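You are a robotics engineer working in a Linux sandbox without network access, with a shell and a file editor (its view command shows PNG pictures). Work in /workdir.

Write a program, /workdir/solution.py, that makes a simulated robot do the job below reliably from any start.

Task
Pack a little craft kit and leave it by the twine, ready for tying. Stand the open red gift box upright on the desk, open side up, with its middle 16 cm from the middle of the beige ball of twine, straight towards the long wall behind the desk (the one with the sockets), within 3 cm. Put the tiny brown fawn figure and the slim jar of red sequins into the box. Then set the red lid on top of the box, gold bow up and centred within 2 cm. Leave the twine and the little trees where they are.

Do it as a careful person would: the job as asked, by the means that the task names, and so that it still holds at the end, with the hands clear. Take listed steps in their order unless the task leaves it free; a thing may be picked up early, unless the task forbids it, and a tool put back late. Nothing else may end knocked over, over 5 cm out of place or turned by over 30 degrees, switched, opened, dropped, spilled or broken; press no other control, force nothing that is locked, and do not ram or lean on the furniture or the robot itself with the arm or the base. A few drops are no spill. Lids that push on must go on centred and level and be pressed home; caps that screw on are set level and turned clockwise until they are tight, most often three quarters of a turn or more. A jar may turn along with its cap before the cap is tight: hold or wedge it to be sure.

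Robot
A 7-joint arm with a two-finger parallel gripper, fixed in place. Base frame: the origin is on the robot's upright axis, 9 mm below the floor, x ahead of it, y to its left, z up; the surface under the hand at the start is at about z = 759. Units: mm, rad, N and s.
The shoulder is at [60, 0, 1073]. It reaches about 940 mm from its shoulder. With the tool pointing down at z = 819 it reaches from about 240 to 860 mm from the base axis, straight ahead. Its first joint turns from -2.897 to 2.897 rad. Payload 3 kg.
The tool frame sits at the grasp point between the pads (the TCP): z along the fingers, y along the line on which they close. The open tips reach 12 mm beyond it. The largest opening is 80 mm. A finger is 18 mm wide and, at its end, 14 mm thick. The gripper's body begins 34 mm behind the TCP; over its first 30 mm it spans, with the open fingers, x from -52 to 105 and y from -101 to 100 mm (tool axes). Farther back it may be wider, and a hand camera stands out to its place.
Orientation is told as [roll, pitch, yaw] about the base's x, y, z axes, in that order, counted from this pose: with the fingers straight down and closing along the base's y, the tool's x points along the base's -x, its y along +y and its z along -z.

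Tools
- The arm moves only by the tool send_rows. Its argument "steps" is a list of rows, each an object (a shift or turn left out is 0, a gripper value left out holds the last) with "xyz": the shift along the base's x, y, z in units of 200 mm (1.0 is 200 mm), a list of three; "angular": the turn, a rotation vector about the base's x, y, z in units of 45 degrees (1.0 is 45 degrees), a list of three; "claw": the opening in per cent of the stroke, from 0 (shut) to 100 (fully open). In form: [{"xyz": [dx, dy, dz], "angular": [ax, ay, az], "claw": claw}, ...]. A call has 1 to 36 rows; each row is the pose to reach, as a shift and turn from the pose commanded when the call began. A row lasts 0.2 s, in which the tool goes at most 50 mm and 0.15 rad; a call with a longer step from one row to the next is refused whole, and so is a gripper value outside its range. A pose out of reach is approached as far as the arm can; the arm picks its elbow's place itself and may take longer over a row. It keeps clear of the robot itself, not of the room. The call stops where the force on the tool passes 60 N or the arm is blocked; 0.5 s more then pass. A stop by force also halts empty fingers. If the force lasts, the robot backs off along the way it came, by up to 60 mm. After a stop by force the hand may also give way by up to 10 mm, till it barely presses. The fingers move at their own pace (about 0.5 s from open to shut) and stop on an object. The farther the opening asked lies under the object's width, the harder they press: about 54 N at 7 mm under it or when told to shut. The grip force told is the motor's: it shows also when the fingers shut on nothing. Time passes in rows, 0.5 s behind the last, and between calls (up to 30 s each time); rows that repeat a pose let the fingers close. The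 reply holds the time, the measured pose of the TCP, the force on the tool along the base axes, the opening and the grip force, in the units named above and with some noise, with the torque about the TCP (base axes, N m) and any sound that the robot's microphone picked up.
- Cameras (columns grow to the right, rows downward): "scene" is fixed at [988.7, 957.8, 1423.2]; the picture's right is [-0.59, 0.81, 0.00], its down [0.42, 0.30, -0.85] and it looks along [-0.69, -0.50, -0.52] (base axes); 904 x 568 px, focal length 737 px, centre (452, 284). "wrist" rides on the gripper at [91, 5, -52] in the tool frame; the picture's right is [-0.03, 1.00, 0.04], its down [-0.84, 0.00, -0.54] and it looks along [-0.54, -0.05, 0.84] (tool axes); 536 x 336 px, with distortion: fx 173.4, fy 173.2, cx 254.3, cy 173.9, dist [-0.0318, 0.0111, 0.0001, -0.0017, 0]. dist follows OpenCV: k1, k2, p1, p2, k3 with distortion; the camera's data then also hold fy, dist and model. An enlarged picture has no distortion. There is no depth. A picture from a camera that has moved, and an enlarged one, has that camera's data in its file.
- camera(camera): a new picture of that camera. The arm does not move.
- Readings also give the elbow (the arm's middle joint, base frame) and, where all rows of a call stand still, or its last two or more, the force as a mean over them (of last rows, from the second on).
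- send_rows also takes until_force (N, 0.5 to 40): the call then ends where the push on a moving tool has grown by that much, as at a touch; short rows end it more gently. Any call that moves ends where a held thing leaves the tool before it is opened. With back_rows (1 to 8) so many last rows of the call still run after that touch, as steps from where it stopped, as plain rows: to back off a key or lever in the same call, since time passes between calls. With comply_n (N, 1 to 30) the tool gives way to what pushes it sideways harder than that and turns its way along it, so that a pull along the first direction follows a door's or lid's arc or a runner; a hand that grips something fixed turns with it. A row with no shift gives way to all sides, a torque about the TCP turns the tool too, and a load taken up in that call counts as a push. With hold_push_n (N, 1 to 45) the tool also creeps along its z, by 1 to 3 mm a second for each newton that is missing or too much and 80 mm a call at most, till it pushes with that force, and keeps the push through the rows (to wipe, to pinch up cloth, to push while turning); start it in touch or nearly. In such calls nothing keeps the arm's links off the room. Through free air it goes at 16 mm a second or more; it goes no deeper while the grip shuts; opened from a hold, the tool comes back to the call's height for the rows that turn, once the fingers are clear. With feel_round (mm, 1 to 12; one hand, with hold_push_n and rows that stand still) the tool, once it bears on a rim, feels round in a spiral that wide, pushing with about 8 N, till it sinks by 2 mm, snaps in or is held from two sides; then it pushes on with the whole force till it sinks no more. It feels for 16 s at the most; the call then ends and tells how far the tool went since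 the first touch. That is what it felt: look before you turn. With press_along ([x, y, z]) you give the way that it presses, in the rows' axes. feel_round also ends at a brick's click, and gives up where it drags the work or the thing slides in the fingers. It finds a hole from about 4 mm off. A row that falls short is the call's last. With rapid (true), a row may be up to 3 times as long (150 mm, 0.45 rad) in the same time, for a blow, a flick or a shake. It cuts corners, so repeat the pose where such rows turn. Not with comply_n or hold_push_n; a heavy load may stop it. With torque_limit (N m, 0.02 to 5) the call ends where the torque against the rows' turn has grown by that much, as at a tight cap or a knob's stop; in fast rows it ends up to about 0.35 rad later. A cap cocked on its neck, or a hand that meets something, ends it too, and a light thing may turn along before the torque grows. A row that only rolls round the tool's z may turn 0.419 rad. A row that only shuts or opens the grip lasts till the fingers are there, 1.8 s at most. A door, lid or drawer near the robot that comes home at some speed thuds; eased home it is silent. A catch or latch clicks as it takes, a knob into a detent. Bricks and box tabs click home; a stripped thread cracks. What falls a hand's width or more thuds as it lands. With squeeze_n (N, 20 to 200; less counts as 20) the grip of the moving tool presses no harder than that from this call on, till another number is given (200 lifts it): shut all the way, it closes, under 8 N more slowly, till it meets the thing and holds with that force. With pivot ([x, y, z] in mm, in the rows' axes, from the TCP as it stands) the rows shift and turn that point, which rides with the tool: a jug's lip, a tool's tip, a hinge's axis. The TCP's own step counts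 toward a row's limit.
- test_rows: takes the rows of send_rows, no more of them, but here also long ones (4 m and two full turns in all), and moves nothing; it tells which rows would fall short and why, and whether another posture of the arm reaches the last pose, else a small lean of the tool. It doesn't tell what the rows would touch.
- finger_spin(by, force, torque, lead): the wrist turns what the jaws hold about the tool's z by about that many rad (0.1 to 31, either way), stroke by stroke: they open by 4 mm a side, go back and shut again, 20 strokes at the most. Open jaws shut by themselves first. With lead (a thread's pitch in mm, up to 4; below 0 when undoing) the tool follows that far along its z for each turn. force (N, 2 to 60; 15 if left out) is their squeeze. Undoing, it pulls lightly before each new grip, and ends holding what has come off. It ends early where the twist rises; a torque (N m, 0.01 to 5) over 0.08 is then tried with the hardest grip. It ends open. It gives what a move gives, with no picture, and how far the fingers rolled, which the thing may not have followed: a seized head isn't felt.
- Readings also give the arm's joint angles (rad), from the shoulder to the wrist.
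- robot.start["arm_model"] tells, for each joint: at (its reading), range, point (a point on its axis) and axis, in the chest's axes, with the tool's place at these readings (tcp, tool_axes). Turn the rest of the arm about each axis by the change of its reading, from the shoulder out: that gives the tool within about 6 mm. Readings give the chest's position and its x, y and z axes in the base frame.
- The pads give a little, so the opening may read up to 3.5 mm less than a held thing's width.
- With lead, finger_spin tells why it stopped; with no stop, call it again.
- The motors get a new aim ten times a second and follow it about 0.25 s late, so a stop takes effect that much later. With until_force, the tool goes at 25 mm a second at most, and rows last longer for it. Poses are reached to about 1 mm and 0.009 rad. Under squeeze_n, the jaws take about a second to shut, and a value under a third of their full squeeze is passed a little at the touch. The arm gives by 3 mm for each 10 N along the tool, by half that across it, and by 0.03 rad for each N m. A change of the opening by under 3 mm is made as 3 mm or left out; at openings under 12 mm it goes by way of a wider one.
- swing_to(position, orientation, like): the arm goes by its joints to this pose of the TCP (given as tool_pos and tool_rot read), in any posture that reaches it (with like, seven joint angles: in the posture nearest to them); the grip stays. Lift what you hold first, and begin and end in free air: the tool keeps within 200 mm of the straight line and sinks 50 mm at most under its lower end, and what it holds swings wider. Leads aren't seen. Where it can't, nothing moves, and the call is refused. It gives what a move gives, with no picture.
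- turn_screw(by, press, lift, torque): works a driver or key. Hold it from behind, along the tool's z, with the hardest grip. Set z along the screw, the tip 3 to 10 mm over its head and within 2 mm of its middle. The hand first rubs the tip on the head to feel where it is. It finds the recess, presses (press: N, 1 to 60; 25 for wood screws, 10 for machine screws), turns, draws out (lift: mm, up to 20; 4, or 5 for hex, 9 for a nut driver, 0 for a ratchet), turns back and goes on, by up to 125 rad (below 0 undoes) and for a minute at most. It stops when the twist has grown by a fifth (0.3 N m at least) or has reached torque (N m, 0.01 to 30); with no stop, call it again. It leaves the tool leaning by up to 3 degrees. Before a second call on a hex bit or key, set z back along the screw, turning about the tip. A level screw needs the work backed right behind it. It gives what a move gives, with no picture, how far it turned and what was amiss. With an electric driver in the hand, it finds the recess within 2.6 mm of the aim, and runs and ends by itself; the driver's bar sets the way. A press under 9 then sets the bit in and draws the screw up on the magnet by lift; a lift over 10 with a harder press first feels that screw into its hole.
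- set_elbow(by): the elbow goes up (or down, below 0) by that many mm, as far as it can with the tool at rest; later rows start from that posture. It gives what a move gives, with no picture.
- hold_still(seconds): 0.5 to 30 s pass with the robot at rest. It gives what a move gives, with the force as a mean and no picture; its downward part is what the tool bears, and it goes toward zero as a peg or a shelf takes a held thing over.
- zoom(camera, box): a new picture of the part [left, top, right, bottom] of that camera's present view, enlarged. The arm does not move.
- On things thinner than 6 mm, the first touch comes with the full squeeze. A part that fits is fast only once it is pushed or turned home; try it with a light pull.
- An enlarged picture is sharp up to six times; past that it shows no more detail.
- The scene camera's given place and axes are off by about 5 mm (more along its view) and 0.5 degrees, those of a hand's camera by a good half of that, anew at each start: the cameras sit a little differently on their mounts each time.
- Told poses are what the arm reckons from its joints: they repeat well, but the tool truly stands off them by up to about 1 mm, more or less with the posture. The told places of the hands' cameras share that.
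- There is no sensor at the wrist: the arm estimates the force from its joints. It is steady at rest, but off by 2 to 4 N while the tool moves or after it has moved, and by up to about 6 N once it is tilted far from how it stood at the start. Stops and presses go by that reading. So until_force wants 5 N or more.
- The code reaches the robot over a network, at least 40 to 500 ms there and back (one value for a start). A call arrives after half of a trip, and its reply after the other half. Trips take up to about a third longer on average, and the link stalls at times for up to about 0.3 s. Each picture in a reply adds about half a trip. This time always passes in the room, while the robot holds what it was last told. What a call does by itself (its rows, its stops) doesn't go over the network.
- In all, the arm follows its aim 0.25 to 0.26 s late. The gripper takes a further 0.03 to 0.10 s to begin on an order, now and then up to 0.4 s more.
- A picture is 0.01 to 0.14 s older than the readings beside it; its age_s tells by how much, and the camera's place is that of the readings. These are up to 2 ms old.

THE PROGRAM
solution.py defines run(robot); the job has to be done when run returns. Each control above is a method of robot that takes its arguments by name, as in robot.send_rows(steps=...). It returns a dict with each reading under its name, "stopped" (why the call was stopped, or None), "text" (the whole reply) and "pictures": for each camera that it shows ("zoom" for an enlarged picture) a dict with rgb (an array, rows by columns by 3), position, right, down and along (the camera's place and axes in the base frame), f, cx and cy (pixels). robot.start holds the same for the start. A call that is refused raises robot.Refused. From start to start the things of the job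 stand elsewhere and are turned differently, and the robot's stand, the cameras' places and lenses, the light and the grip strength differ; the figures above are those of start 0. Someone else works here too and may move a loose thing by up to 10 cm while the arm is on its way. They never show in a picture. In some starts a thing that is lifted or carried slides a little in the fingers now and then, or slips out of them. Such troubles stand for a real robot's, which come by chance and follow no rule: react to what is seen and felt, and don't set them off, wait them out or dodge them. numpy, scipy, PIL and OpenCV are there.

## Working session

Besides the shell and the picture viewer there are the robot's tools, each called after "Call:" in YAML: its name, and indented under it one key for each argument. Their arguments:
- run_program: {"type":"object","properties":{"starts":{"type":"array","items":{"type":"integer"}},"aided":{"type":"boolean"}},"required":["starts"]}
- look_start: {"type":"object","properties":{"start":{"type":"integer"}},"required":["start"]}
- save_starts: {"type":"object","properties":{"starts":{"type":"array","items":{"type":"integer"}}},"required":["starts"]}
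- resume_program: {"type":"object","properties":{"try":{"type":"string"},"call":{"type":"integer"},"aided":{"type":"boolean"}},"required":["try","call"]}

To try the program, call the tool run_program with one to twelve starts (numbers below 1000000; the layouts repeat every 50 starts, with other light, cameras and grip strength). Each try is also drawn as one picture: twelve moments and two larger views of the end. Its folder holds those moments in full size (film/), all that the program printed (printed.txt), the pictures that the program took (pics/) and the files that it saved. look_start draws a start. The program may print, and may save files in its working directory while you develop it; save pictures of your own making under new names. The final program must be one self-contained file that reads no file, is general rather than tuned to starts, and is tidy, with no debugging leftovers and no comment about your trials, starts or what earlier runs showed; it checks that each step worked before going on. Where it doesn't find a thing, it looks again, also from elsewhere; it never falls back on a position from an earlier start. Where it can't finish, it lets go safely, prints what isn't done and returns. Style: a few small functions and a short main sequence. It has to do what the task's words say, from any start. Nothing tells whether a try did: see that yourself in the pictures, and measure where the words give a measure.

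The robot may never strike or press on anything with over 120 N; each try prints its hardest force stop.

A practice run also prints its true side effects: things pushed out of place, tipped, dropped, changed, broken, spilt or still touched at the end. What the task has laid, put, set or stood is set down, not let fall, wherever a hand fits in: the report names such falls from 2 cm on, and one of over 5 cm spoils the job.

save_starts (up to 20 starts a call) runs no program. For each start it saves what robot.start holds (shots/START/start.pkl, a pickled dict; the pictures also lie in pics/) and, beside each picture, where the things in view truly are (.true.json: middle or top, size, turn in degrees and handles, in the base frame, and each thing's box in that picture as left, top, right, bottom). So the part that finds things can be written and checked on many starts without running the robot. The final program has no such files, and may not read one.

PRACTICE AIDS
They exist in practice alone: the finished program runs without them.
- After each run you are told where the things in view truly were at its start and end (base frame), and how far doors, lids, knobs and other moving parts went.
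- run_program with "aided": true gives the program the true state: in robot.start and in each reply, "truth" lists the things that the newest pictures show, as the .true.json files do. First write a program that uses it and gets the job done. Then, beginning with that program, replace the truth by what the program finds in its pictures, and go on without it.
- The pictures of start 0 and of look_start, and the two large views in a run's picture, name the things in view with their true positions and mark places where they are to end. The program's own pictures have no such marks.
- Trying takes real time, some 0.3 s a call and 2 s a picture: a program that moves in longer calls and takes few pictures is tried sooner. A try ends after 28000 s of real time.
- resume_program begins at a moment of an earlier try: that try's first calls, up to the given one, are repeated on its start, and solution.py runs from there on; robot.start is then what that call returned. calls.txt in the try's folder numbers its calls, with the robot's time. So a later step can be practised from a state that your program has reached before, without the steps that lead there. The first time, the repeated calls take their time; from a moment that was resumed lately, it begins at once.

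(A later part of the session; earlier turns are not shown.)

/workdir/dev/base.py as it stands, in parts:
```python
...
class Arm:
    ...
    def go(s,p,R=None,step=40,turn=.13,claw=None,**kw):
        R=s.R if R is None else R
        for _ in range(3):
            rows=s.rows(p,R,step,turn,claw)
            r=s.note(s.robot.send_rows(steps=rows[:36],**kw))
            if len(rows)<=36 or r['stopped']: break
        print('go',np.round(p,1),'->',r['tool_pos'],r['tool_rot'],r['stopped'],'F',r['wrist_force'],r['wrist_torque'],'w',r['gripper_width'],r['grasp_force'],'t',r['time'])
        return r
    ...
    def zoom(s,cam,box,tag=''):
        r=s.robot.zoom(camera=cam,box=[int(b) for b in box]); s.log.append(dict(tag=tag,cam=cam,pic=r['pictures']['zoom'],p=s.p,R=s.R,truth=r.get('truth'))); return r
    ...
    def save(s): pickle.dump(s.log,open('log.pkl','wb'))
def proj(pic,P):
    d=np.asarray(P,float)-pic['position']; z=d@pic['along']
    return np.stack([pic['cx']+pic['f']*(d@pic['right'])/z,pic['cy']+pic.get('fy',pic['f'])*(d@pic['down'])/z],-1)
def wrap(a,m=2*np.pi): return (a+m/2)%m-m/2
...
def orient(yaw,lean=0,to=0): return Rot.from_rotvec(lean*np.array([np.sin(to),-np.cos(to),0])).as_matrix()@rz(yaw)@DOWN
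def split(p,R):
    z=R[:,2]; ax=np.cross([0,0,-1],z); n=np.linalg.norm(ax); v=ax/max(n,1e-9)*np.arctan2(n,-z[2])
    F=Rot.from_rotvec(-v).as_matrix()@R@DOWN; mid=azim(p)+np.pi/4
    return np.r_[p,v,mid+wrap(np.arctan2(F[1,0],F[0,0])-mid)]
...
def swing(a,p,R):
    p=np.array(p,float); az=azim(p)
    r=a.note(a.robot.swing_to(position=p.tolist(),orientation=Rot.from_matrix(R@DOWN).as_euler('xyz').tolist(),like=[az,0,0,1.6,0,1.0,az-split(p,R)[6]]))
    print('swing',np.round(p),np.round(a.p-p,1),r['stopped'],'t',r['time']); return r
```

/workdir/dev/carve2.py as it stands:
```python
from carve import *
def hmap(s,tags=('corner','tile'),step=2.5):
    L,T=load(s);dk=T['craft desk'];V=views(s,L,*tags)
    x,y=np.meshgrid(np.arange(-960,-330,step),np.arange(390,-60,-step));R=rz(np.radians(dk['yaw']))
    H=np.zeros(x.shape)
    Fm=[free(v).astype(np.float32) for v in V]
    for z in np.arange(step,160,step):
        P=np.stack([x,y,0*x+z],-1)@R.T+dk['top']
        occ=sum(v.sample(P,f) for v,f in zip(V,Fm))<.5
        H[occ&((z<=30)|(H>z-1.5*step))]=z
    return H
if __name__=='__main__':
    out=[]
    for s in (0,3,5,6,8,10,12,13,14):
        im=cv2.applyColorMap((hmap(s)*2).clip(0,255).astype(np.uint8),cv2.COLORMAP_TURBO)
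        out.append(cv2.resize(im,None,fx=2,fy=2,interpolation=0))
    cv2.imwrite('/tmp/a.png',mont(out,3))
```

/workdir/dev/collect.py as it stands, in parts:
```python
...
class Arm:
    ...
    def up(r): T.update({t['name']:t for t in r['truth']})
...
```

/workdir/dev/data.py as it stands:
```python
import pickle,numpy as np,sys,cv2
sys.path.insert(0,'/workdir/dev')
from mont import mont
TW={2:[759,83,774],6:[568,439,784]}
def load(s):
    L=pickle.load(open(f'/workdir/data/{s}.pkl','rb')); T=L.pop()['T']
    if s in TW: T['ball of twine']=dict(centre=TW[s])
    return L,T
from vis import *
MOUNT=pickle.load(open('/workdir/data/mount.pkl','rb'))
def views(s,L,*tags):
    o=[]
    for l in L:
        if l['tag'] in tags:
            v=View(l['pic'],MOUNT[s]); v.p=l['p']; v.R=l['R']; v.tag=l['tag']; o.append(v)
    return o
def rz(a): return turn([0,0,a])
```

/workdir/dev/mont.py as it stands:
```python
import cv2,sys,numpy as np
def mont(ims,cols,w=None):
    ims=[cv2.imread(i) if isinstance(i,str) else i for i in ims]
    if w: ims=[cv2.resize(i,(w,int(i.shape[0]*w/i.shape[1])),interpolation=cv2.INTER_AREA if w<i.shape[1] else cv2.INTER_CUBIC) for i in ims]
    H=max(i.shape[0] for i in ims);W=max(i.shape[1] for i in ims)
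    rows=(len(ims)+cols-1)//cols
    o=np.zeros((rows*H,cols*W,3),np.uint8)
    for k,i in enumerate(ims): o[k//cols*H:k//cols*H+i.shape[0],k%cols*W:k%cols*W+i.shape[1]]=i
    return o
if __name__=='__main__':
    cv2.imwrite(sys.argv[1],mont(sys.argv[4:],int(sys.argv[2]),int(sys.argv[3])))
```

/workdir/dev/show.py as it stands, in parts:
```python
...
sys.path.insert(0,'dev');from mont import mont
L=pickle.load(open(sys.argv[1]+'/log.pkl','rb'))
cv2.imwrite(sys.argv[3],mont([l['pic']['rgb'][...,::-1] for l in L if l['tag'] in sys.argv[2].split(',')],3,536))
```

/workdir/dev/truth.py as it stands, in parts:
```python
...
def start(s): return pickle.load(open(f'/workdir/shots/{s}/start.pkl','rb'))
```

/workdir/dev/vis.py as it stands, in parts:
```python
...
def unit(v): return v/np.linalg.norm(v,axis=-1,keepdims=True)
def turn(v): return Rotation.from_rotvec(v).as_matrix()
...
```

```bash
cd /workdir/dev
cat > plan0.py <<'E'
from carve2 import *
DOWN=np.diag([-1.,1,-1]);S=np.array([60,0,1073.])
def shell(lo,hi,step):
    ax=[np.linspace(a,b,max(2,int(np.ceil((b-a)/step))+1)) for a,b in zip(lo,hi)]
    P=np.stack(np.meshgrid(*ax),-1).reshape(-1,3)
    return P[((P==lo)|(P==hi)).any(1)]
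def hand(w):
    h=w/2
    F=np.vstack([shell([-9,h,-8],[9,h+14,12],9),shell([-10,h+6,-34],[10,h+26,-18],10)])
    B=np.vstack([F,F*[1,-1,1],shell([-19,-102,-64],[19,102,-34],10),shell([-26,-104,-110],[26,104,-74],14),shell([-52,-17,-82],[-29,17,-44],12),shell([-40,-90,-148],[40,-40,-110],20)])
    B=np.c_[B,np.zeros(len(B))]
    sp=[[94,0,-64,22]]+[[x,0,-95+(x-28)*.4,7] for x in range(30,85,10)]+[[0,0,z,45] for z in(-135,-160,-190,-220)]+[[44*np.cos(a),44*np.sin(a),-110,0] for a in np.arange(0,6.28,.3)]
    return np.vstack([B,sp])
def orients():
    o=[]
    for lean in np.radians(np.arange(0,56,5)):
        for to in np.linspace(0,2*np.pi,max(1,int(2*np.pi*np.sin(lean)/.12)),endpoint=False):
            Tm=turn(lean*np.array([np.sin(to),-np.cos(to),0]))
            for yaw in np.radians(np.arange(0,360,10)): o.append(Tm@rz(yaw)@DOWN)
    return np.array(o)
O=orients()
class World:
    def __init__(w,s):
        L,T=load(s);w.T=T;dk=T['craft desk'];w.R=rz(np.radians(dk['yaw']));w.o=np.array(dk['top'])
        H=hmap(s,('corner','tile','survey') if s==2 else ('corner','tile'));H[:,:44]=0
        x,y=np.meshgrid(np.arange(-960,-330,2.5),np.arange(390,-60,-2.5))
        H[(y<195)|((x>-585)&(y<232))]=np.minimum(H,24)[(y<195)|((x>-585)&(y<232))]
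        for n,r in(('fawn figurine',17),('sequin jar',20)):
            c=w.loc(T[n]['centre']);H[np.hypot(x-c[0],y-c[1])<r]=0
        edge=np.argmax(H[:30,60:200].astype(bool).sum(1)); H[:max(edge,8)]=400
        occ=np.arange(0,260,2.5)[None,None]<H[...,None]
        w.D=ndimage.distance_transform_edt(~occ).astype(np.float32)*2.5
    def loc(w,P): return (np.asarray(P)-w.o)@w.R
    def dist(w,P):
        q=w.loc(P); i=np.round(np.stack([(390-q[...,1]),q[...,0]+960,q[...,2]],-1)/2.5).astype(int).clip(0,np.array(w.D.shape)-1)
        return w.D[i[...,0],i[...,1],i[...,2]]
    def clear(w,p,R,B):
        P=p[:,None]+B[:,:3]@R.transpose(0,2,1)
        c=np.minimum(w.dist(P)-B[:,3],P[...,2]-w.o[2]-B[:,3]+np.where(B[:,2]>-20,30,0)).min(1)
        W,ax,_=wrist(p,R)
        for k in(-5,40,80): c=np.minimum(c,w.dist(W+k*ax)-52)
        return c
def wrist(p,R):
    z=R[...,2];F=p-207*z;d=S-F;u=unit(d-z*np.sum(d*z,-1,keepdims=True));W=F+88*u
    return W,np.cross(z,u),718.5-np.linalg.norm(W-S,axis=-1)
if __name__=='__main__':
  for s in range(20):
    w=World(s);o=[]
    for n,zg,ow in(('fawn figurine',15,26),('sequin jar',66,46)):
        t=w.T[n];c=np.array([*t['centre'][:2],w.o[2]+zg]);B=hand(ow);best=None
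        a=np.radians(t['yaw']);al=np.abs(O[:,:,1]@[np.cos(a),np.sin(a),0])*(n[0]=='f')
        for off in ([0,0,0],[6,0,-8],[-6,0,-8]):
            p=c+O@off; ok=(wrist(p,O)[2]>0)&(np.abs(O[:,2,1])<(.45 if n[0]=='f' else .06))
            if not ok.any(): continue
            cl=w.clear(p[ok],O[ok],B);lean=np.degrees(np.arccos(-O[ok,2,2]))
            sc=np.minimum(cl,14)-lean*.08-6*al[ok]**2-8*np.abs(O[ok,2,1])-3*(off[0]!=0);k=sc.argmax()
            if best is None or sc[k]>best[0]: best=(sc[k],f"clear {cl[k]:.0f} max {cl.max():.0f} lean {lean[k]:.0f} along {al[ok][k]:.2f} roll {O[ok][k,2,1]:.2f} camz {O[ok][k,2,0]:.2f} off {off[0]}")
        o.append(f"r={np.hypot(*(c-S)[:2]):.0f} "+(best[1] if best else 'unreachable'))
    print(s,' | '.join(o),flush=True)
E
timeout 550 python3 plan0.py
```

```text
0 r=831 clear 10 max 10 lean 25 along 0.54 roll -0.42 camz 0.01 off 6 | r=885 clear 19 max 20 lean 30 along 0.00 roll 0.03 camz -0.50 off 0
1 r=605 clear -18 max 24 lean nan along 0.63 roll 0.00 camz 0.00 off 0 | r=772 clear 2 max 32 lean nan along 0.00 roll 0.00 camz 0.00 off 0
2 r=722 clear 0 max 0 lean nan along 1.00 roll 0.00 camz 0.00 off 0 | r=814 clear 15 max 15 lean 5 along 0.00 roll 0.02 camz -0.09 off 0
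3 r=617 clear -7 max 19 lean nan along 0.36 roll 0.00 camz 0.00 off 0 | r=803 clear 0 max 25 lean nan along 0.00 roll 0.00 camz 0.00 off 0
4 r=754 clear -3 max 5 lean nan along 0.97 roll 0.00 camz 0.00 off 0 | r=815 clear 17 max 25 lean 30 along 0.00 roll 0.02 camz -0.50 off 0
5 r=589 clear 12 max 14 lean nan along 0.93 roll 0.00 camz 0.00 off 0 | r=843 clear 18 max 22 lean 15 along 0.00 roll -0.02 camz -0.26 off 0
6 r=792 clear -2 max 3 lean nan along 0.59 roll 0.00 camz 0.00 off 0 | r=828 clear 16 max 20 lean 10 along 0.00 roll 0.03 camz -0.17 off 0
7 r=828 clear 0 max 0 lean 10 along 0.07 roll -0.17 camz -0.03 off 0 | r=818 clear 22 max 24 lean 5 along 0.00 roll 0.00 camz -0.09 off 0
8 r=899 clear 0 max 0 lean 50 along 0.75 roll -0.09 camz 0.76 off -6 | r=872 clear 12 max 12 lean 25 along 0.00 roll 0.01 camz -0.42 off 0
9 r=736 clear 0 max 3 lean nan along 0.94 roll 0.00 camz 0.00 off 0 | r=747 clear 0 max 20 lean nan along 0.00 roll 0.00 camz 0.00 off 0
10 r=636 clear -11 max 12 lean nan along 0.98 roll 0.00 camz 0.00 off 0 | r=788 clear 0 max 26 lean nan along 0.00 roll 0.00 camz 0.00 off 0
11 r=496 clear 2 max 18 lean nan along 0.39 roll 0.00 camz 0.00 off 0 | r=769 clear 16 max 25 lean nan along 0.00 roll 0.00 camz 0.00 off 0
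12 r=653 clear 0 max 2 lean nan along 0.48 roll 0.00 camz 0.00 off 0 | r=785 clear 0 max 25 lean nan along 0.00 roll 0.00 camz 0.00 off 0
13 r=899 clear 0 max 0 lean 50 along 0.88 roll -0.12 camz 0.76 off -6 | r=861 clear 15 max 18 lean 20 along 0.00 roll -0.02 camz -0.34 off 0
14 r=890 clear 10 max 10 lean 40 along 0.99 roll -0.07 camz 0.64 off 6 | r=848 clear 11 max 12 lean 20 along 0.00 roll 0.03 camz 0.34 off 6
15 r=903 unreachable | r=886 clear 14 max 18 lean 35 along 0.00 roll -0.02 camz -0.57 off 0
16 r=654 clear -7 max 29 lean nan along 0.88 roll 0.00 camz 0.00 off 0 | r=800 clear 20 max 22 lean nan along 0.00 roll 0.00 camz 0.00 off 0
17 r=813 clear 13 max 13 lean 5 along 0.45 roll -0.03 camz -0.08 off 6 | r=800 clear 0 max 20 lean nan along 0.00 roll 0.00 camz 0.00 off 0
18 r=829 clear 0 max 0 lean 10 along 0.54 roll 0.00 camz -0.17 off 0 | r=866 clear 19 max 22 lean 25 along 0.00 roll 0.01 camz 0.42 off 0
19 r=436 clear 0 max 0 lean nan along 0.88 roll 0.00 camz 0.00 off 0 | r=794 clear 11 max 22 lean nan along 0.00 roll 0.00 camz 0.00 off 0/workdir/dev/plan0.py:55: RuntimeWarning: invalid value encountered in arccos
  cl=w.clear(p[ok],O[ok],B);lean=np.degrees(np.arccos(-O[ok,2,2]))
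```

```bash
cd /workdir; sed -i "s/^        print('go',/        if np.linalg.norm(s.p-p)>4 and not kw: print('go',/" dev/base.py; cat dev/base.py > solution.py; cat >> solution.py <<'E'
def run(robot):
    a=Arm(robot); T={t['name']:t for t in robot.start['truth']}; sc=robot.start['pictures']['scene']
    dy=np.radians(T['craft desk']['yaw']); z0=T['craft desk']['top'][2]
    D=lambda x,y,z: rz(dy)@[x,y,z]+T['craft desk']['top']
    p=D(-600,-200,220); v=sc['position']-p; az=np.arctan2(v[1],v[0]); el=np.arcsin(v[2]/np.linalg.norm(v))
    for y in(np.pi/2,np.pi):
        swing(a,p,orient(az+y,el-.05,az)); u=proj(sc,a.p-50*a.R[:,2]); a.zoom('scene',[u[0]-120,u[1]-75,u[0]+120,u[1]+75],'hand')
    b=np.array(T['gift box']['centre']); b[2]=z0; by=dy+wrap(np.radians(T['gift box']['yaw'])-dy,np.pi/2)
    for x in(-53,-48,-35,100,94,80,62,50,24,20):
        R=orient(by+np.pi*(x<0)); p=b+rz(by)@[64+abs(x),0,0]
        swing(a,p+[0,0,130],R); a.go(p+[0,0,70]); r=a.go(p+[0,0,13],step=3,until_force=6)
        print('probe x',x,'tool z of contact',round(a.p[2]-z0-97,1),bool(r['stopped'])); a.go(p+[0,0,130])
    a.save()
E
sed -i "s/^    print('swing'.*/    return r/" solution.py
```

```text
(no output)
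```

Call:
run_program:
  starts: [6]
  aided: true

```text
start 6: the program ran to its end; ended at 88 s after 44 calls; force stops 0; side effects: none; picture: runs/011_start6/film.png
truly, at the start (base frame, mm): gift box middle [280.0, 298.0, 796.0], turned -53.0 degrees; craft desk top [723.0, 968.0, 748.0], turned 40.0 degrees; fawn figurine middle [26.0, 791.0, 762.0], turned 134.0 degrees; sequin jar middle [117.0, 826.0, 786.0], turned 33.0 degrees; box lid middle [530.0, 242.0, 774.0], turned -55.0 degrees; white pom-pom middle [180.0, 448.0, 753.0], turned 39.0 degrees; white pom-pom middle [167.0, 432.0, 753.0], turned 40.0 degrees; white pom-pom middle [164.0, 441.0, 753.0], turned 40.0 degrees; white pom-pom middle [177.0, 458.0, 753.0], turned 39.0 degrees; white pom-pom middle [160.0, 451.0, 753.0], turned 40.0 degrees; white pom-pom middle [192.0, 464.0, 753.0], turned 40.0 degrees; white pom-pom middle [183.0, 466.0, 753.0], turned 40.0 degrees; white pom-pom middle [173.0, 467.0, 753.0], turned 40.0 degrees; white pom-pom middle [198.0, 471.0, 753.0], turned 40.0 degrees; white pom-pom middle [189.0, 473.0, 753.0], turned 40.0 degrees; white pom-pom middle [163.0, 468.0, 753.0], turned 40.0 degrees
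truly, at the end (base frame, mm): gift box middle [263.0, 285.0, 796.0], turned -53.0 degrees; craft desk top [723.0, 968.0, 748.0], turned 40.0 degrees; fawn figurine middle [26.0, 791.0, 762.0], turned 134.0 degrees; sequin jar middle [117.0, 826.0, 786.0], turned 33.0 degrees; box lid middle [530.0, 242.0, 774.0], turned -55.0 degrees; white pom-pom middle [198.0, 471.0, 753.0], turned 40.0 degrees; white pom-pom middle [192.0, 464.0, 753.0], turned 40.0 degrees; white pom-pom middle [204.0, 479.0, 753.0], turned 40.0 degrees; white pom-pom middle [186.0, 456.0, 753.0], turned 40.0 degrees; white pom-pom middle [180.0, 448.0, 753.0], turned 39.0 degrees; white pom-pom middle [209.0, 487.0, 753.0], turned 40.0 degrees; white pom-pom middle [174.0, 440.0, 753.0], turned 40.0 degrees; white pom-pom middle [167.0, 432.0, 753.0], turned 40.0 degrees; white pom-pom middle [189.0, 473.0, 753.0], turned 40.0 degrees; white pom-pom middle [183.0, 466.0, 753.0], turned 40.0 degrees; white pom-pom middle [177.0, 458.0, 753.0], turned 39.0 degrees
probe x -53 tool z of contact -84.2 False
probe x -48 tool z of contact -45.4 True
probe x -35 tool z of contact -45.4 True
probe x 100 tool z of contact -84.2 False
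probe x 94 tool z of contact -84.3 False
probe x 80 tool z of contact -83.7 False
probe x 62 tool z of contact -53.6 True
probe x 50 tool z of contact -72.0 True
probe x 24 tool z of contact -82.5 False
probe x 20 tool z of contact -83.3 False
```

```bash
cd /workdir; python3 - <<'E'
import pickle,cv2,sys,numpy as np,glob
sys.path.insert(0,'dev');from mont import mont;from base import *
L=[l for l in pickle.load(open(sorted(glob.glob('runs/*'))[-1]+'/log.pkl','rb')) if l['tag']=='hand']
out=[]
for l,ax,o in((L[1],1,0),(L[0],0,0)):
    a,z=np.meshgrid(np.arange(-120,120,1/4),np.arange(-130,30,1/4))
    P=np.zeros(a.shape+(3,));P[...,ax]=a;P[...,2]=z;P[...,1-ax]=o
    u=proj(l['pic'],P@l['R'].T+l['p']).astype(np.float32)
    im=cv2.remap(l['pic']['rgb'],u[...,0],u[...,1],cv2.INTER_LINEAR)[...,::-1].copy()
    for g in range(-120,130,20):
        cv2.line(im,((g+120)*4,0),((g+120)*4,640),(0,200,255) if g else (0,0,255),1);cv2.putText(im,str(g),((g+120)*4+2,632),0,.4,(255,255,255))
    for g in range(-120,30,20):
        cv2.line(im,(0,(g+130)*4),(960,(g+130)*4),(0,200,255) if g else (0,0,255),1);cv2.putText(im,str(g),(2,(g+130)*4-2),0,.4,(255,255,255))
    out.append(im); print(l['R'].T@(l['pic']['position']-l['p']))
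cv2.imwrite('/tmp/a.png',mont(out,2))
E
```

```text
[846.33469803  -0.90239316 -39.10530137]
[   1.46136457 -846.38505409  -40.14305197]
```

View /tmp/a.png

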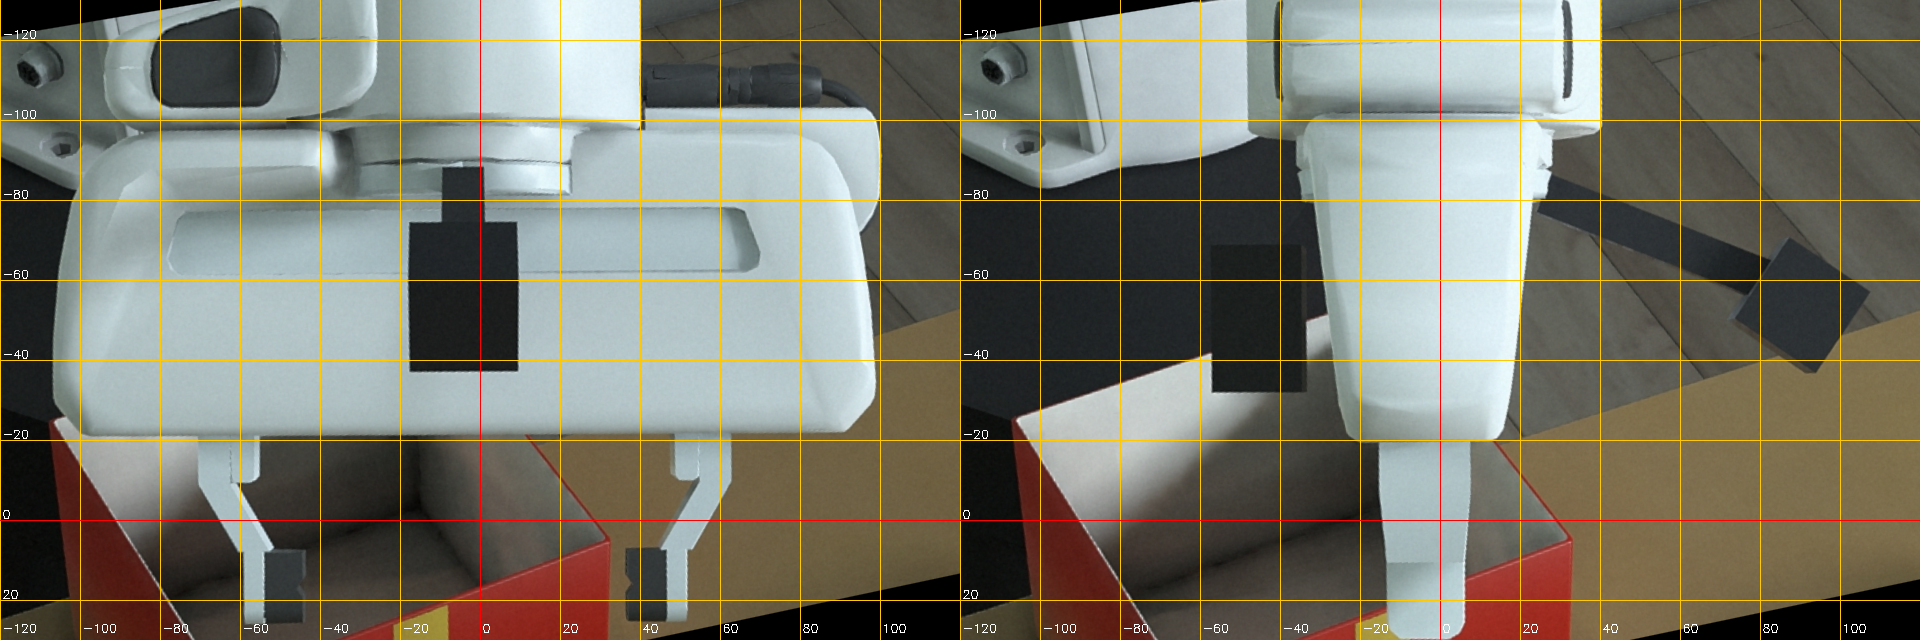

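```bash
cd /workdir/dev
cat > p1_view.py <<'E'
"""Packs the craft kit: gift box beside the twine, jar and fawn into it, lid on top.

Lengths are in mm and angles in rad; places are in the robot's base frame.
"""
import itertools
from collections import namedtuple

import cv2
import numpy as np
from scipy import ndimage, optimize
from scipy.spatial.transform import Rotation

UP = np.array([0.0, 0.0, 1.0])
FINGERS_DOWN = np.diag([-1.0, 1.0, -1.0])
SHOULDER = np.array([60.0, 0.0, 1073.0])
QUARTER = np.pi / 2

BOX_HALF, BOX_HEIGHT, BOX_WALL = 63.5, 97.0, 2.0    # nominal sizes, where the fits begin
LID_HALF, LID_HEIGHT, LID_ROUNDING = 69.5, 29.5, 1.2

Square = namedtuple("Square", "top yaw half")


class Setback(Exception):
    """A thing was not found or a step did not work: look again and retry."""


# ---------------------------------------------------------------- geometry

def unit(v):
    return v / np.maximum(np.linalg.norm(v, axis=-1, keepdims=True), 1e-9)


def turn(rotvec):
    return Rotation.from_rotvec(rotvec).as_matrix()


def heading(yaw):
    return np.stack([np.cos(yaw), np.sin(yaw), np.zeros_like(yaw)], -1)


def yaw_of(v):
    return np.arctan2(v[..., 1], v[..., 0])


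def wrap(angle, period=2 * np.pi):
    return (angle + period / 2) % period - period / 2


def apart(a, b):
    """Level distance between places."""
    return np.linalg.norm((a - b)[..., :2], axis=-1)


def at_height(point, z):
    return np.array([point[0], point[1], z])


def grid(centre, half, step, yaw=0.0):
    """A level square of points; the first index runs along yaw, the second to its left."""
    ticks = np.arange(-half, half + step / 2, step)
    return centre + ticks[:, None, None] * heading(yaw) + ticks[:, None] * heading(yaw + QUARTER)


def peak(scores):
    return np.unravel_index(np.argmax(scores), scores.shape)


# ---------------------------------------------------------------- pictures

class View:
    """An undistorted picture with its camera and the colour measures that the finders use."""

    def __init__(self, picture):
        self.rgb = np.ascontiguousarray(picture["rgb"])
        self.f, self.centre = picture["f"], np.array([picture["cx"], picture["cy"]]) - 0.5
        self.eye = np.array(picture["position"], float)
        self.axes = np.array([picture[name] for name in ("right", "down", "along")])
        self.open = np.ones(self.rgb.shape[:2], bool)
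        self.smooth = cv2.GaussianBlur(self.rgb.astype(np.float32), (0, 0), 0.8)
        r, g, b = cv2.split(self.smooth)
        self.light = r + g + b + 30
        self.red = (r - 2 * g + b) / self.light
        self.warm = (r - b) / self.light
        self.rust = (r - g) / (r + g + 20)

    def correct(self, mount):
        """Applies the shift and turn by which the camera sits off its told place."""
        self.eye = self.eye + mount[:3] @ self.axes
        self.axes = turn(mount[3:]) @ self.axes

    def hide(self, corners):
        """Marks the pixels that a convex part of the hand covers."""
        cover = np.zeros(self.open.shape, np.uint8)
        cv2.fillConvexPoly(cover, cv2.convexHull(self.pixel(corners).astype(np.int32)), 1)
        self.open &= cv2.dilate(cover, np.ones((7, 7))) == 0

    def pixel(self, points):
        local = (points - self.eye) @ self.axes.T
        return self.centre + self.f * local[..., :2] / np.maximum(local[..., 2:], 1)

    def ray(self, pixels):
        flat = (np.asarray(pixels) - self.centre) / self.f
        return unit(flat @ self.axes[:2] + self.axes[2])

    def sample(self, image, points):
        """The image's values at a 2-D array of points; 0 where they are out of sight."""
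        pixels = self.pixel(points).astype(np.float32)
        return cv2.remap(np.asarray(image, np.float32), pixels, None, cv2.INTER_LINEAR)

    def plain(self):
        """Pixels of bare desk or wall: neither dark nor textured."""
        shade = cv2.morphologyEx(self.smooth[..., 0], cv2.MORPH_OPEN, np.ones((3, 3)))
        log = np.log(self.smooth + 20)
        rough = cv2.blur(np.abs(log - cv2.medianBlur(log, 5)).max(-1), (5, 5))
        return (shade > 0.33 * np.percentile(shade, 75)) & (rough < 0.025) & self.open


def blend(views, images, points, least=1):
    """Mean of the images at the points, over the views that see them (counted as `least` at least)."""
    total = sum(view.sample(image * view.open, points) for view, image in zip(views, images))
    return total / np.maximum(sum(view.sample(view.open, points) for view in views), least)


def matched_rays(views):
    """Features seen in two views: the views' indices and the two rays of each."""
    sift = cv2.SIFT_create(contrastThreshold=0.02)
    found = [sift.detectAndCompute(view.rgb, view.open.astype(np.uint8)) for view in views]
    pairs, rays = [], []
    for i, j in itertools.combinations(range(len(views)), 2):
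        if np.linalg.norm(views[i].eye - views[j].eye) < 40 or min(len(found[k][0]) for k in (i, j)) < 2:
            continue
        for best, second in cv2.BFMatcher().knnMatch(found[i][1], found[j][1], k=2):
            if best.distance < 0.75 * second.distance:
                pairs.append((i, j))
                rays.append([views[k].ray(np.array(found[k][0][n].pt) - 0.25)
                             for k, n in ((i, best.queryIdx), (j, best.trainIdx))])
    if len(pairs) < 50:
        raise Setback("too little to see on the desk")
    return np.array(pairs), np.array(rays)


def find_mount(views):
    """The hand camera's mounting error: the one that lets matched rays meet."""
    pairs, rays = matched_rays(views)
    eyes = np.array([view.eye for view in views])[pairs]
    axes = np.array([view.axes for view in views])[pairs]
    local = np.einsum("nkij,nkj->nki", axes, rays)
    usual = np.array([3, 3, 5, 0.005, 0.005, 0.005])

    def misses(mount):
        start = eyes + mount[:3] @ axes
        way = np.einsum("nki,nkij->nkj", local @ turn(mount[3:]), axes)
        return np.sum(unit(np.cross(way[:, 0], way[:, 1])) * (start[:, 0] - start[:, 1]), 1)

    sound = np.abs(misses(np.zeros(6))) < 20
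    fit = optimize.least_squares(lambda x: np.r_[misses(x * usual)[sound], x], np.zeros(6),
                                 loss="cauchy", f_scale=1.5)
    return fit.x * usual


def fit_outline(views, images, outline, guess, spread):
    """Tunes an outline's parameters until the images fall off most steeply across it.

    outline(parameters, eye) gives its points and their outward normals, side by side.
    Returns the parameters and the mean drop across each side.
    """
    def drops(parameters, offsets):
        steps = np.r_[-offsets, offsets][:, None, None, None]
        total, count = 0, 1e-6
        for view, image in zip(views, images):
            points, normals = outline(parameters, view.eye)
            probes = (points + steps * normals).reshape(len(steps), -1, 3)
            inner, outer = view.sample(image, probes).reshape(2, len(offsets), *points.shape[:2])
            drop = (inner - outer).mean(0)
            total, count = total + np.nansum(drop, 1), count + np.isfinite(drop).sum(1)
        return total / count

    images = [np.where(ndimage.binary_erosion(view.open), image, np.nan).astype(np.float32)
              for view, image in zip(views, images)]
    best = np.array(guess, float)
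    for scale in (1, 0.4, 0.15):
        offsets = scale * np.array([2.0, 5.0, 10.0])
        simplex = best + np.vstack([np.zeros(len(best)), scale * np.diag(spread)])
        best = optimize.minimize(lambda p: -drops(p, offsets).mean(), best, method="Nelder-Mead",
                                 options=dict(initial_simplex=simplex, xatol=0.03, maxfev=400)).x
    return best, drops(best, np.array([1.0, 2.0]))
E
sed -i 's/    def sample(self, image, points):/    def sample(self, image, points, outside=0.0):/; s/        """The image.s values at a 2-D array of points; 0 where they are out of sight."""/        """The image'"'"'s values at a 2-D array of points."""/; s/pixels, None, cv2.INTER_LINEAR)/pixels, None, cv2.INTER_LINEAR, borderValue=outside)/; s/view.sample(image, probes)/view.sample(image, probes, np.nan)/' p1_view.py
cat > p2_find.py <<'E'


# ---------------------------------------------------------------- finding things

class Desk:
    """The desk top. Its frame starts at the near corner by the wall: along the wall, off it, up."""

    def __init__(self, views, middle):
        tan = [view.warm * view.light for view in views]
        tan = [np.clip(image / np.percentile(image, 85), 0, 1) for image in tan]
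        guesses = (self.edges_at(views, tan, middle, yaw_of(middle - SHOULDER) + off)
                   for off in np.arange(-0.8, 0.8, 0.025))
        guess = max(guesses)[1:]
        (yaw, self.z, near, right, left), drops = fit_outline(views, tan, self.outline, guess, [0.02, 8, 8, 8, 8])
        if drops.min() < 0.03 or left - right < 500:
            raise Setback("the desk's edges were not found")
        along, leftward = heading(yaw), heading(yaw + QUARTER)
        beyond = [grid((near + 200) * along + side * leftward + self.z * UP, 60, 10) for side in (left + 90, right - 90)]
        brown = [blend(views, [view.rust for view in views], points).mean() for points in beyond]
        self.to_wall, side = (leftward, left) if brown[0] < brown[1] else (-leftward, right)
        self.yaw, self.depth = yaw, left - right
        self.corner = near * along + side * leftward + self.z * UP
        self.axes = np.array([along, -self.to_wall, UP])
        self.dbg = drops, brown

    @staticmethod
    def edges_at(views, tan, middle, yaw):
        """Strength and places of the strongest near, right and left edge for one yaw."""
        points = grid(middle, 750, 6, yaw)
        plan = np.ma.masked_invalid([view.sample(np.where(view.open, image, np.nan), points, np.nan)
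                                     for view, image in zip(views, tan)]).mean(0)
        ahead, across = (plan[2:] - plan[:-2]).sum(1), (plan[:, 2:] - plan[:, :-2]).sum(0)
        near = points[ahead.argmax() + 1, 0] @ heading(yaw)
        right, left = points[0, [across.argmax() + 1, across.argmin() + 1]] @ heading(yaw + QUARTER)
        return ahead.max() + across.max() - across.min(), yaw, middle[2], near, right, left

    @staticmethod
    def outline(parameters, eye):
        yaw, z, near, right, left = parameters
        along, leftward = heading(yaw), heading(yaw + QUARTER)
        share = np.linspace(0.03, 0.97, 50)[:, None]
        sides = [near * along + (right + share * (left - right)) * leftward]
        sides += [(near + 450 * share) * along + side * leftward for side in (right, left)]
        return np.array(sides) + z * UP, np.array([-along, -leftward, leftward])[:, None]

    def place(self, along, off_wall, height=0.0):
        return self.corner + np.array([along, off_wall, height]) @ self.axes

    def local(self, points):
        return (points - self.corner) @ self.axes.T

    def holds(self, points):
        local = self.local(points)
        return (local[..., 0] > 0) & (local[..., 1] > 0) & (local[..., 1] < self.depth)


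def spot_square(views, images, desk, height, half, band):
    """The square at this height over the desk across whose four sides the images fall off most."""
    step, best = 3, (-np.inf, None)
    side, reach = int(2 * half / step) - 4, round(half / step)
    points = grid(desk.place(300, desk.depth / 2, height), 500, step)
    plan = blend(views, images, points)
    for yaw in np.arange(0, QUARTER, 0.05):
        turned = grid(points.mean((0, 1)), 500, step, yaw)
        image = ndimage.map_coordinates(plan, np.moveaxis((turned - points[0, 0])[..., :2] / step, -1, 0), order=1)
        drops = []
        for axis, sign in itertools.product((0, 1), (1, -1)):
            strip = ndimage.uniform_filter(image, np.roll([band, side], axis))
            inner, outer = (np.roll(strip, sign * (reach + k * (band // 2 + 1)), axis) for k in (-1, 1))
            drops.append(inner - outer)
        score = (np.min(drops, 0) + np.mean(drops, 0) / 2) * desk.holds(turned)
        if score.max() > best[0]:
            best = score.max(), Square(turned[peak(score)], yaw, half)
    return best[1]


def square_outline(parameters, eye):
    x, y, z, yaw, half = parameters
    normals = heading(yaw + QUARTER * np.arange(4))[:, None]
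    share = np.linspace(-0.85, 0.85, 30)[:, None]
    return [x, y, z] + half * (normals + share * np.cross(UP, normals)), normals


def lid_outline(parameters, eye):
    """The lid's silhouette: the lower edge of the sides that face the eye, else the upper one."""
    points, normals = square_outline(parameters, eye)
    facing = np.sum((eye - points) * normals, -1, keepdims=True) > 0
    return points - np.where(facing, LID_HEIGHT * UP, LID_ROUNDING * (UP + normals / 2)), normals


def fit_square(views, images, outline, guess, least, name):
    (x, y, z, yaw, half), drops = fit_outline(views, images, outline, [*guess.top, guess.yaw, guess.half],
                                              [6, 6, 4, 0.06, 2])
    fit_square.dbg = drops
    if drops.min() < least or abs(half - guess.half) > 6 or abs(z - guess.top[2]) > 12:
        raise Setback(f"the {name} was not found")
    return Square(np.array([x, y, z]), yaw, half)


def spot_box(views, desk):
    return spot_square(views, [-view.warm for view in views], desk, BOX_HEIGHT, BOX_HALF, 3)


def fit_box(views, guess):
    """The inner edge of the box's rim, where the pale lining ends."""
    return fit_square(views, [-view.rust.clip(0, 0.3) for view in views], square_outline, guess, 0.04, "open box")


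def spot_lid(views, desk):
    return spot_square(views, [view.red.clip(0, 0.25) for view in views], desk, LID_HEIGHT / 2, LID_HALF + 3, 5)


def fit_lid(views, guess):
    return fit_square(views, [view.red.clip(0, 0.45) for view in views], lid_outline, guess, 0.04, "lid")


def spot_twine(views, desk, centre, half, step):
    """The top of the ball of twine: a small dark hole in a light beige ring. Also gives its contrast."""
    best = (-np.inf, None)
    ring = np.round(13 / step * heading(np.arange(8) * np.pi / 4)[:, :2]).astype(int)
    for height in np.arange(60, 84, 1.5 * step):
        points = grid(at_height(centre, desk.z + height), half, step)
        light = ndimage.gaussian_filter(blend(views, [np.log(view.light) for view in views], points), 2.5 / step)
        beige = blend(views, [(view.warm > 0.06) & (np.abs(view.red) < 0.1) & (view.rust > 0) for view in views], points, 2)
        around = np.min([np.roll(light, shift, (0, 1)) for shift in ring], 0)
        score = (around - light) * (ndimage.uniform_filter(beige, int(44 / step)) > 0.75) * desk.holds(points)
        if score.max() > best[0]:
            best = score.max(), points[peak(score)]
    return best[1], best[0]
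E
cat > harness.py <<'E'
import sys,pickle,glob,time,warnings
sys.path.insert(0,'/workdir/dev')
from mont import mont
for f in sorted(glob.glob('/workdir/dev/p[0-9]_*.py')): exec(compile(open(f).read(),f,'exec'))
np.set_printoptions(suppress=True,linewidth=200,precision=2)
TW={2:[759,83,774],6:[568,439,784]}
MOUNT=pickle.load(open('/workdir/data/mount.pkl','rb'))
def load(s):
    L=pickle.load(open(f'/workdir/data/{s}.pkl','rb')); T=L.pop()['T']
    if s in TW: T['ball of twine']=dict(centre=TW[s])
    return L,T
def mkview(l,m):
    v=View(l['pic']); v.correct(m); v.tag=l['tag']
    for lo,hi in(([-11,37,-40],[11,58,14]),([-11,-58,-40],[11,-37,14]),([-13,45,-40],[13,70,-15]),([-13,-70,-40],[13,-45,-15]),([-22,-110,-60],[22,110,-31])):
        v.hide(np.array(list(itertools.product(*zip(lo,hi))))@l['R'].T+l['p'])
    return v
def views(s,L,*tags,m=None): return [mkview(l,MOUNT[s] if m is None else m) for l in L if l['tag'] in tags]
E
cat > t1.py <<'E'
from harness import *
for s in map(int,sys.argv[1:]):
    L,T=load(s);t0=time.time();V=views(s,L,'survey',m=np.zeros(6));m=find_mount(V);V=views(s,L,'survey',m=m)
    C=lambda n:np.array(T[n]['centre']);dk=T['craft desk']
    try:
        d=Desk(V,at_height(SHOULDER+550*heading(yaw_of(C('gift box')-SHOULDER)),755)); pickle.dump(d.__dict__,open(f'../data/desk{s}.pkl','wb'))
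        o=f"{s} yaw {np.degrees(d.yaw)-dk['yaw']:.1f} z {d.z-dk['top'][2]:.1f} D {d.depth:.0f} {d.dbg[0].min():.2f} {d.dbg[1][1]-d.dbg[1][0]:.3f}"
        for n,tag,sp,ft,h in(('gift box','box',spot_box,fit_box,97),('box lid','lid',spot_lid,fit_lid,29.5)):
            g=sp(V,d); g=g._replace(top=at_height(g.top,d.z+h),half=min(g.half,69.5)); o+=f" | {tag} {apart(g.top,C(n)):.0f}"
            b=ft(views(s,L,tag,m=m),g); o+=f" {np.round(b.top-at_height(C(n),dk['top'][2]+h),1)} {wrap(np.degrees(b.yaw)-T[n]['yaw'],90):.1f} h{b.half:.1f} {fit_square.dbg.min():.2f}"
        p,c=spot_twine(V,d,d.place(300,d.depth/2),480,2.5); o+=f" | tw {c:.2f}"
        if 'ball of twine' in T: o+=f" {apart(p,C('ball of twine')):.0f}"
        W=views(s,L,'twine',m=m)
        if W: p,c=spot_twine(W,d,p,50,1); o+=f" {c:.2f} {apart(p,C('ball of twine')):.1f}"
    except Setback as e: o+=f' {e} {fit_square.dbg}'
    print(o,f'{time.time()-t0:.0f}s',flush=True)
E
export OMP_NUM_THREADS=1 OPENBLAS_NUM_THREADS=1; (timeout 500 python3 t1.py $(seq 0 9) > /tmp/o1 2>&1 &  timeout 500 python3 t1.py $(seq 10 19) > /tmp/o2 2>&1; wait); cat /tmp/o1 /tmp/o2
```

```text
0 yaw 0.2 z -1.1 D 946 0.10 0.073 | box 3 [-0.5 -1.2  1.8] 0.4 h63.8 0.10 | lid 7 [-0.7 -1.2  3.2] -0.3 h69.2 0.21 | tw 0.42 1 5.63 67.1 3s
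1 yaw 0.2 z -2.9 D 942 0.10 0.054 | box 4 [-1.5 -0.5 -0.8] 0.3 h63.7 0.11 | lid 6 [-0.9 -0.3 -0.1] -0.2 h69.4 0.16 | tw 0.57 3 0.79 0.2 3s
2 yaw 0.4 z -0.9 D 942 0.11 0.084 | box 4 [-0.8 -0.3 -0.7] -0.3 h64.0 0.12 | lid 3 [-2.1  0.8  2.3] 0.0 h68.6 0.16 | tw 0.28 2 3s
3 yaw 0.3 z 4.7 D 940 0.11 0.058 | box 3 [-0.3 -0.2  3.4] 0.0 h64.2 0.12 | lid 5 [-1.1  0.8  6.5] -0.5 h69.3 0.20 | tw 0.55 4 0.81 1.8 3s
4 yaw 0.2 z 0.4 D 942 0.15 0.061 | box 3 [-0.6 -0.4  0.5] 0.2 h64.0 0.11 | lid 5 [0.1 0.6 0.7] -0.2 h69.6 0.16 | tw 0.71 1 5.30 66.7 3s
4 yaw 0.2 z 0.4 D 942 0.15 0.061 | box 3 [-0.6 -0.4  0.5] 0.2 h64.0 0.11 | lid 5 [0.1 0.6 0.7] -0.2 h69.6 0.16 | tw 0.71 1 5.30 66.7 the desk's edges were not found [0.16 0.24 0.16 0.22] 2s
6 yaw -0.4 z -9.1 D 946 0.16 0.045 | box 3 [ 0.4 -1.5 -6.5] 0.3 h64.1 0.10 | lid 6 [-0.1 -1.5 -6.4] -0.4 h69.9 0.22 | tw 0.14 566 3s
7 yaw 0.4 z -2.0 D 944 0.16 0.052 | box 3 [-0.5  1.2 -0.2] -0.1 h63.9 0.10 | lid 5 [-0.5  0.7 -0.1] -0.4 h69.4 0.17 | tw 0.10 288 0.00 223.3 3s
8 yaw -0.4 z -1.2 D 942 0.12 0.031 | box 2 [ 0.1 -0.2 -1.7] -0.1 h64.1 0.10 | lid 4 [ 1.  -0.9 -1.9] -0.4 h70.2 0.18 | tw 0.39 2 5.53 70.9 3s
9 yaw -0.6 z -0.2 D 941 0.10 0.112 | box 0 [-0.5 -0.9 -0.3] -0.6 h63.9 0.13 | lid 3 [-0.5 -1.2  1.2] -0.4 h69.4 0.19 | tw 0.45 1 1.46 64.4 3s
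10 yaw 0.4 z -1.7 D 943 0.17 0.058 | box 3 [-0.4 -0.4 -0.9] 0.4 h64.2 0.12 | lid 7 [ 0.4 -0.4 -0.6] 0.4 h69.8 0.19 | tw 0.64 2 1.62 66.7 3s
11 yaw 0.2 z -1.4 D 943 0.13 0.053 | box 3 [-1.  -0.5  0. ] 0.2 h63.9 0.11 | lid 1 [-0.6  0.8 -1.1] -0.3 h70.0 0.18 | tw 0.47 0 6.08 67.6 3s
12 yaw -0.3 z -2.7 D 946 0.14 0.101 | box 0 [-1.3  0.3 -0.5] 0.3 h64.1 0.09 | lid 7 [-1.6  0.7  1.4] 0.2 h69.0 0.16 | tw 0.34 4 2.70 66.6 3s
12 yaw -0.3 z -2.7 D 946 0.14 0.101 | box 0 [-1.3  0.3 -0.5] 0.3 h64.1 0.09 | lid 7 [-1.6  0.7  1.4] 0.2 h69.0 0.16 | tw 0.34 4 2.70 66.6 the desk's edges were not found [0.21 0.23 0.22 0.16] 1s
14 yaw 0.1 z -4.7 D 942 0.09 0.109 | box 2 [ 0.7  0.7 -4.1] -0.3 h64.0 0.10 | lid 4 [ 2.  -0.4 -2.9] -0.0 h69.6 0.12 | tw 0.20 212 0.00 162.6 3s
15 yaw -0.3 z -13.7 D 959 0.13 0.119 | box 4 [ 0.6 -0.7 -5. ] 0.3 h63.9 0.12 | lid 9 [-0.2 -0.8 -4.5] 0.0 h69.1 0.18 | tw 0.24 1 5.86 69.8 3s
16 yaw 0.5 z -7.1 D 950 0.18 0.061 | box 1 [ 2.4 -1.2 -3.9] -0.3 h64.0 0.11 | lid 5 [ 1.8 -2.1 -4.2] -0.3 h69.9 0.17 | tw 0.18 190 0.00 178.0 3s
17 yaw -0.4 z -1.8 D 941 0.16 0.055 | box 1 [ 1.3 -0.4 -2.2] 0.3 h64.3 0.11 | lid 3 [0.1 0.5 1.1] 0.2 h69.1 0.19 | tw 0.41 4 1.11 67.5 3s
18 yaw -0.3 z -2.8 D 944 0.11 0.047 | box 2 [ 0.7 -0.5 -1.3] 0.3 h63.9 0.10 | lid 4 [ 0.3 -0.5 -1.3] 0.3 h69.6 0.19 | tw 0.57 2 1.99 72.4 3s
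19 yaw 0.2 z -2.7 D 948 0.13 0.061 | box 2 [ 0.1  0.3 -0.2] 0.1 h64.1 0.12 | lid 3 [ 0.2 -0.7 -0.8] -0.6 h70.1 0.14 | tw 0.30 3s
```

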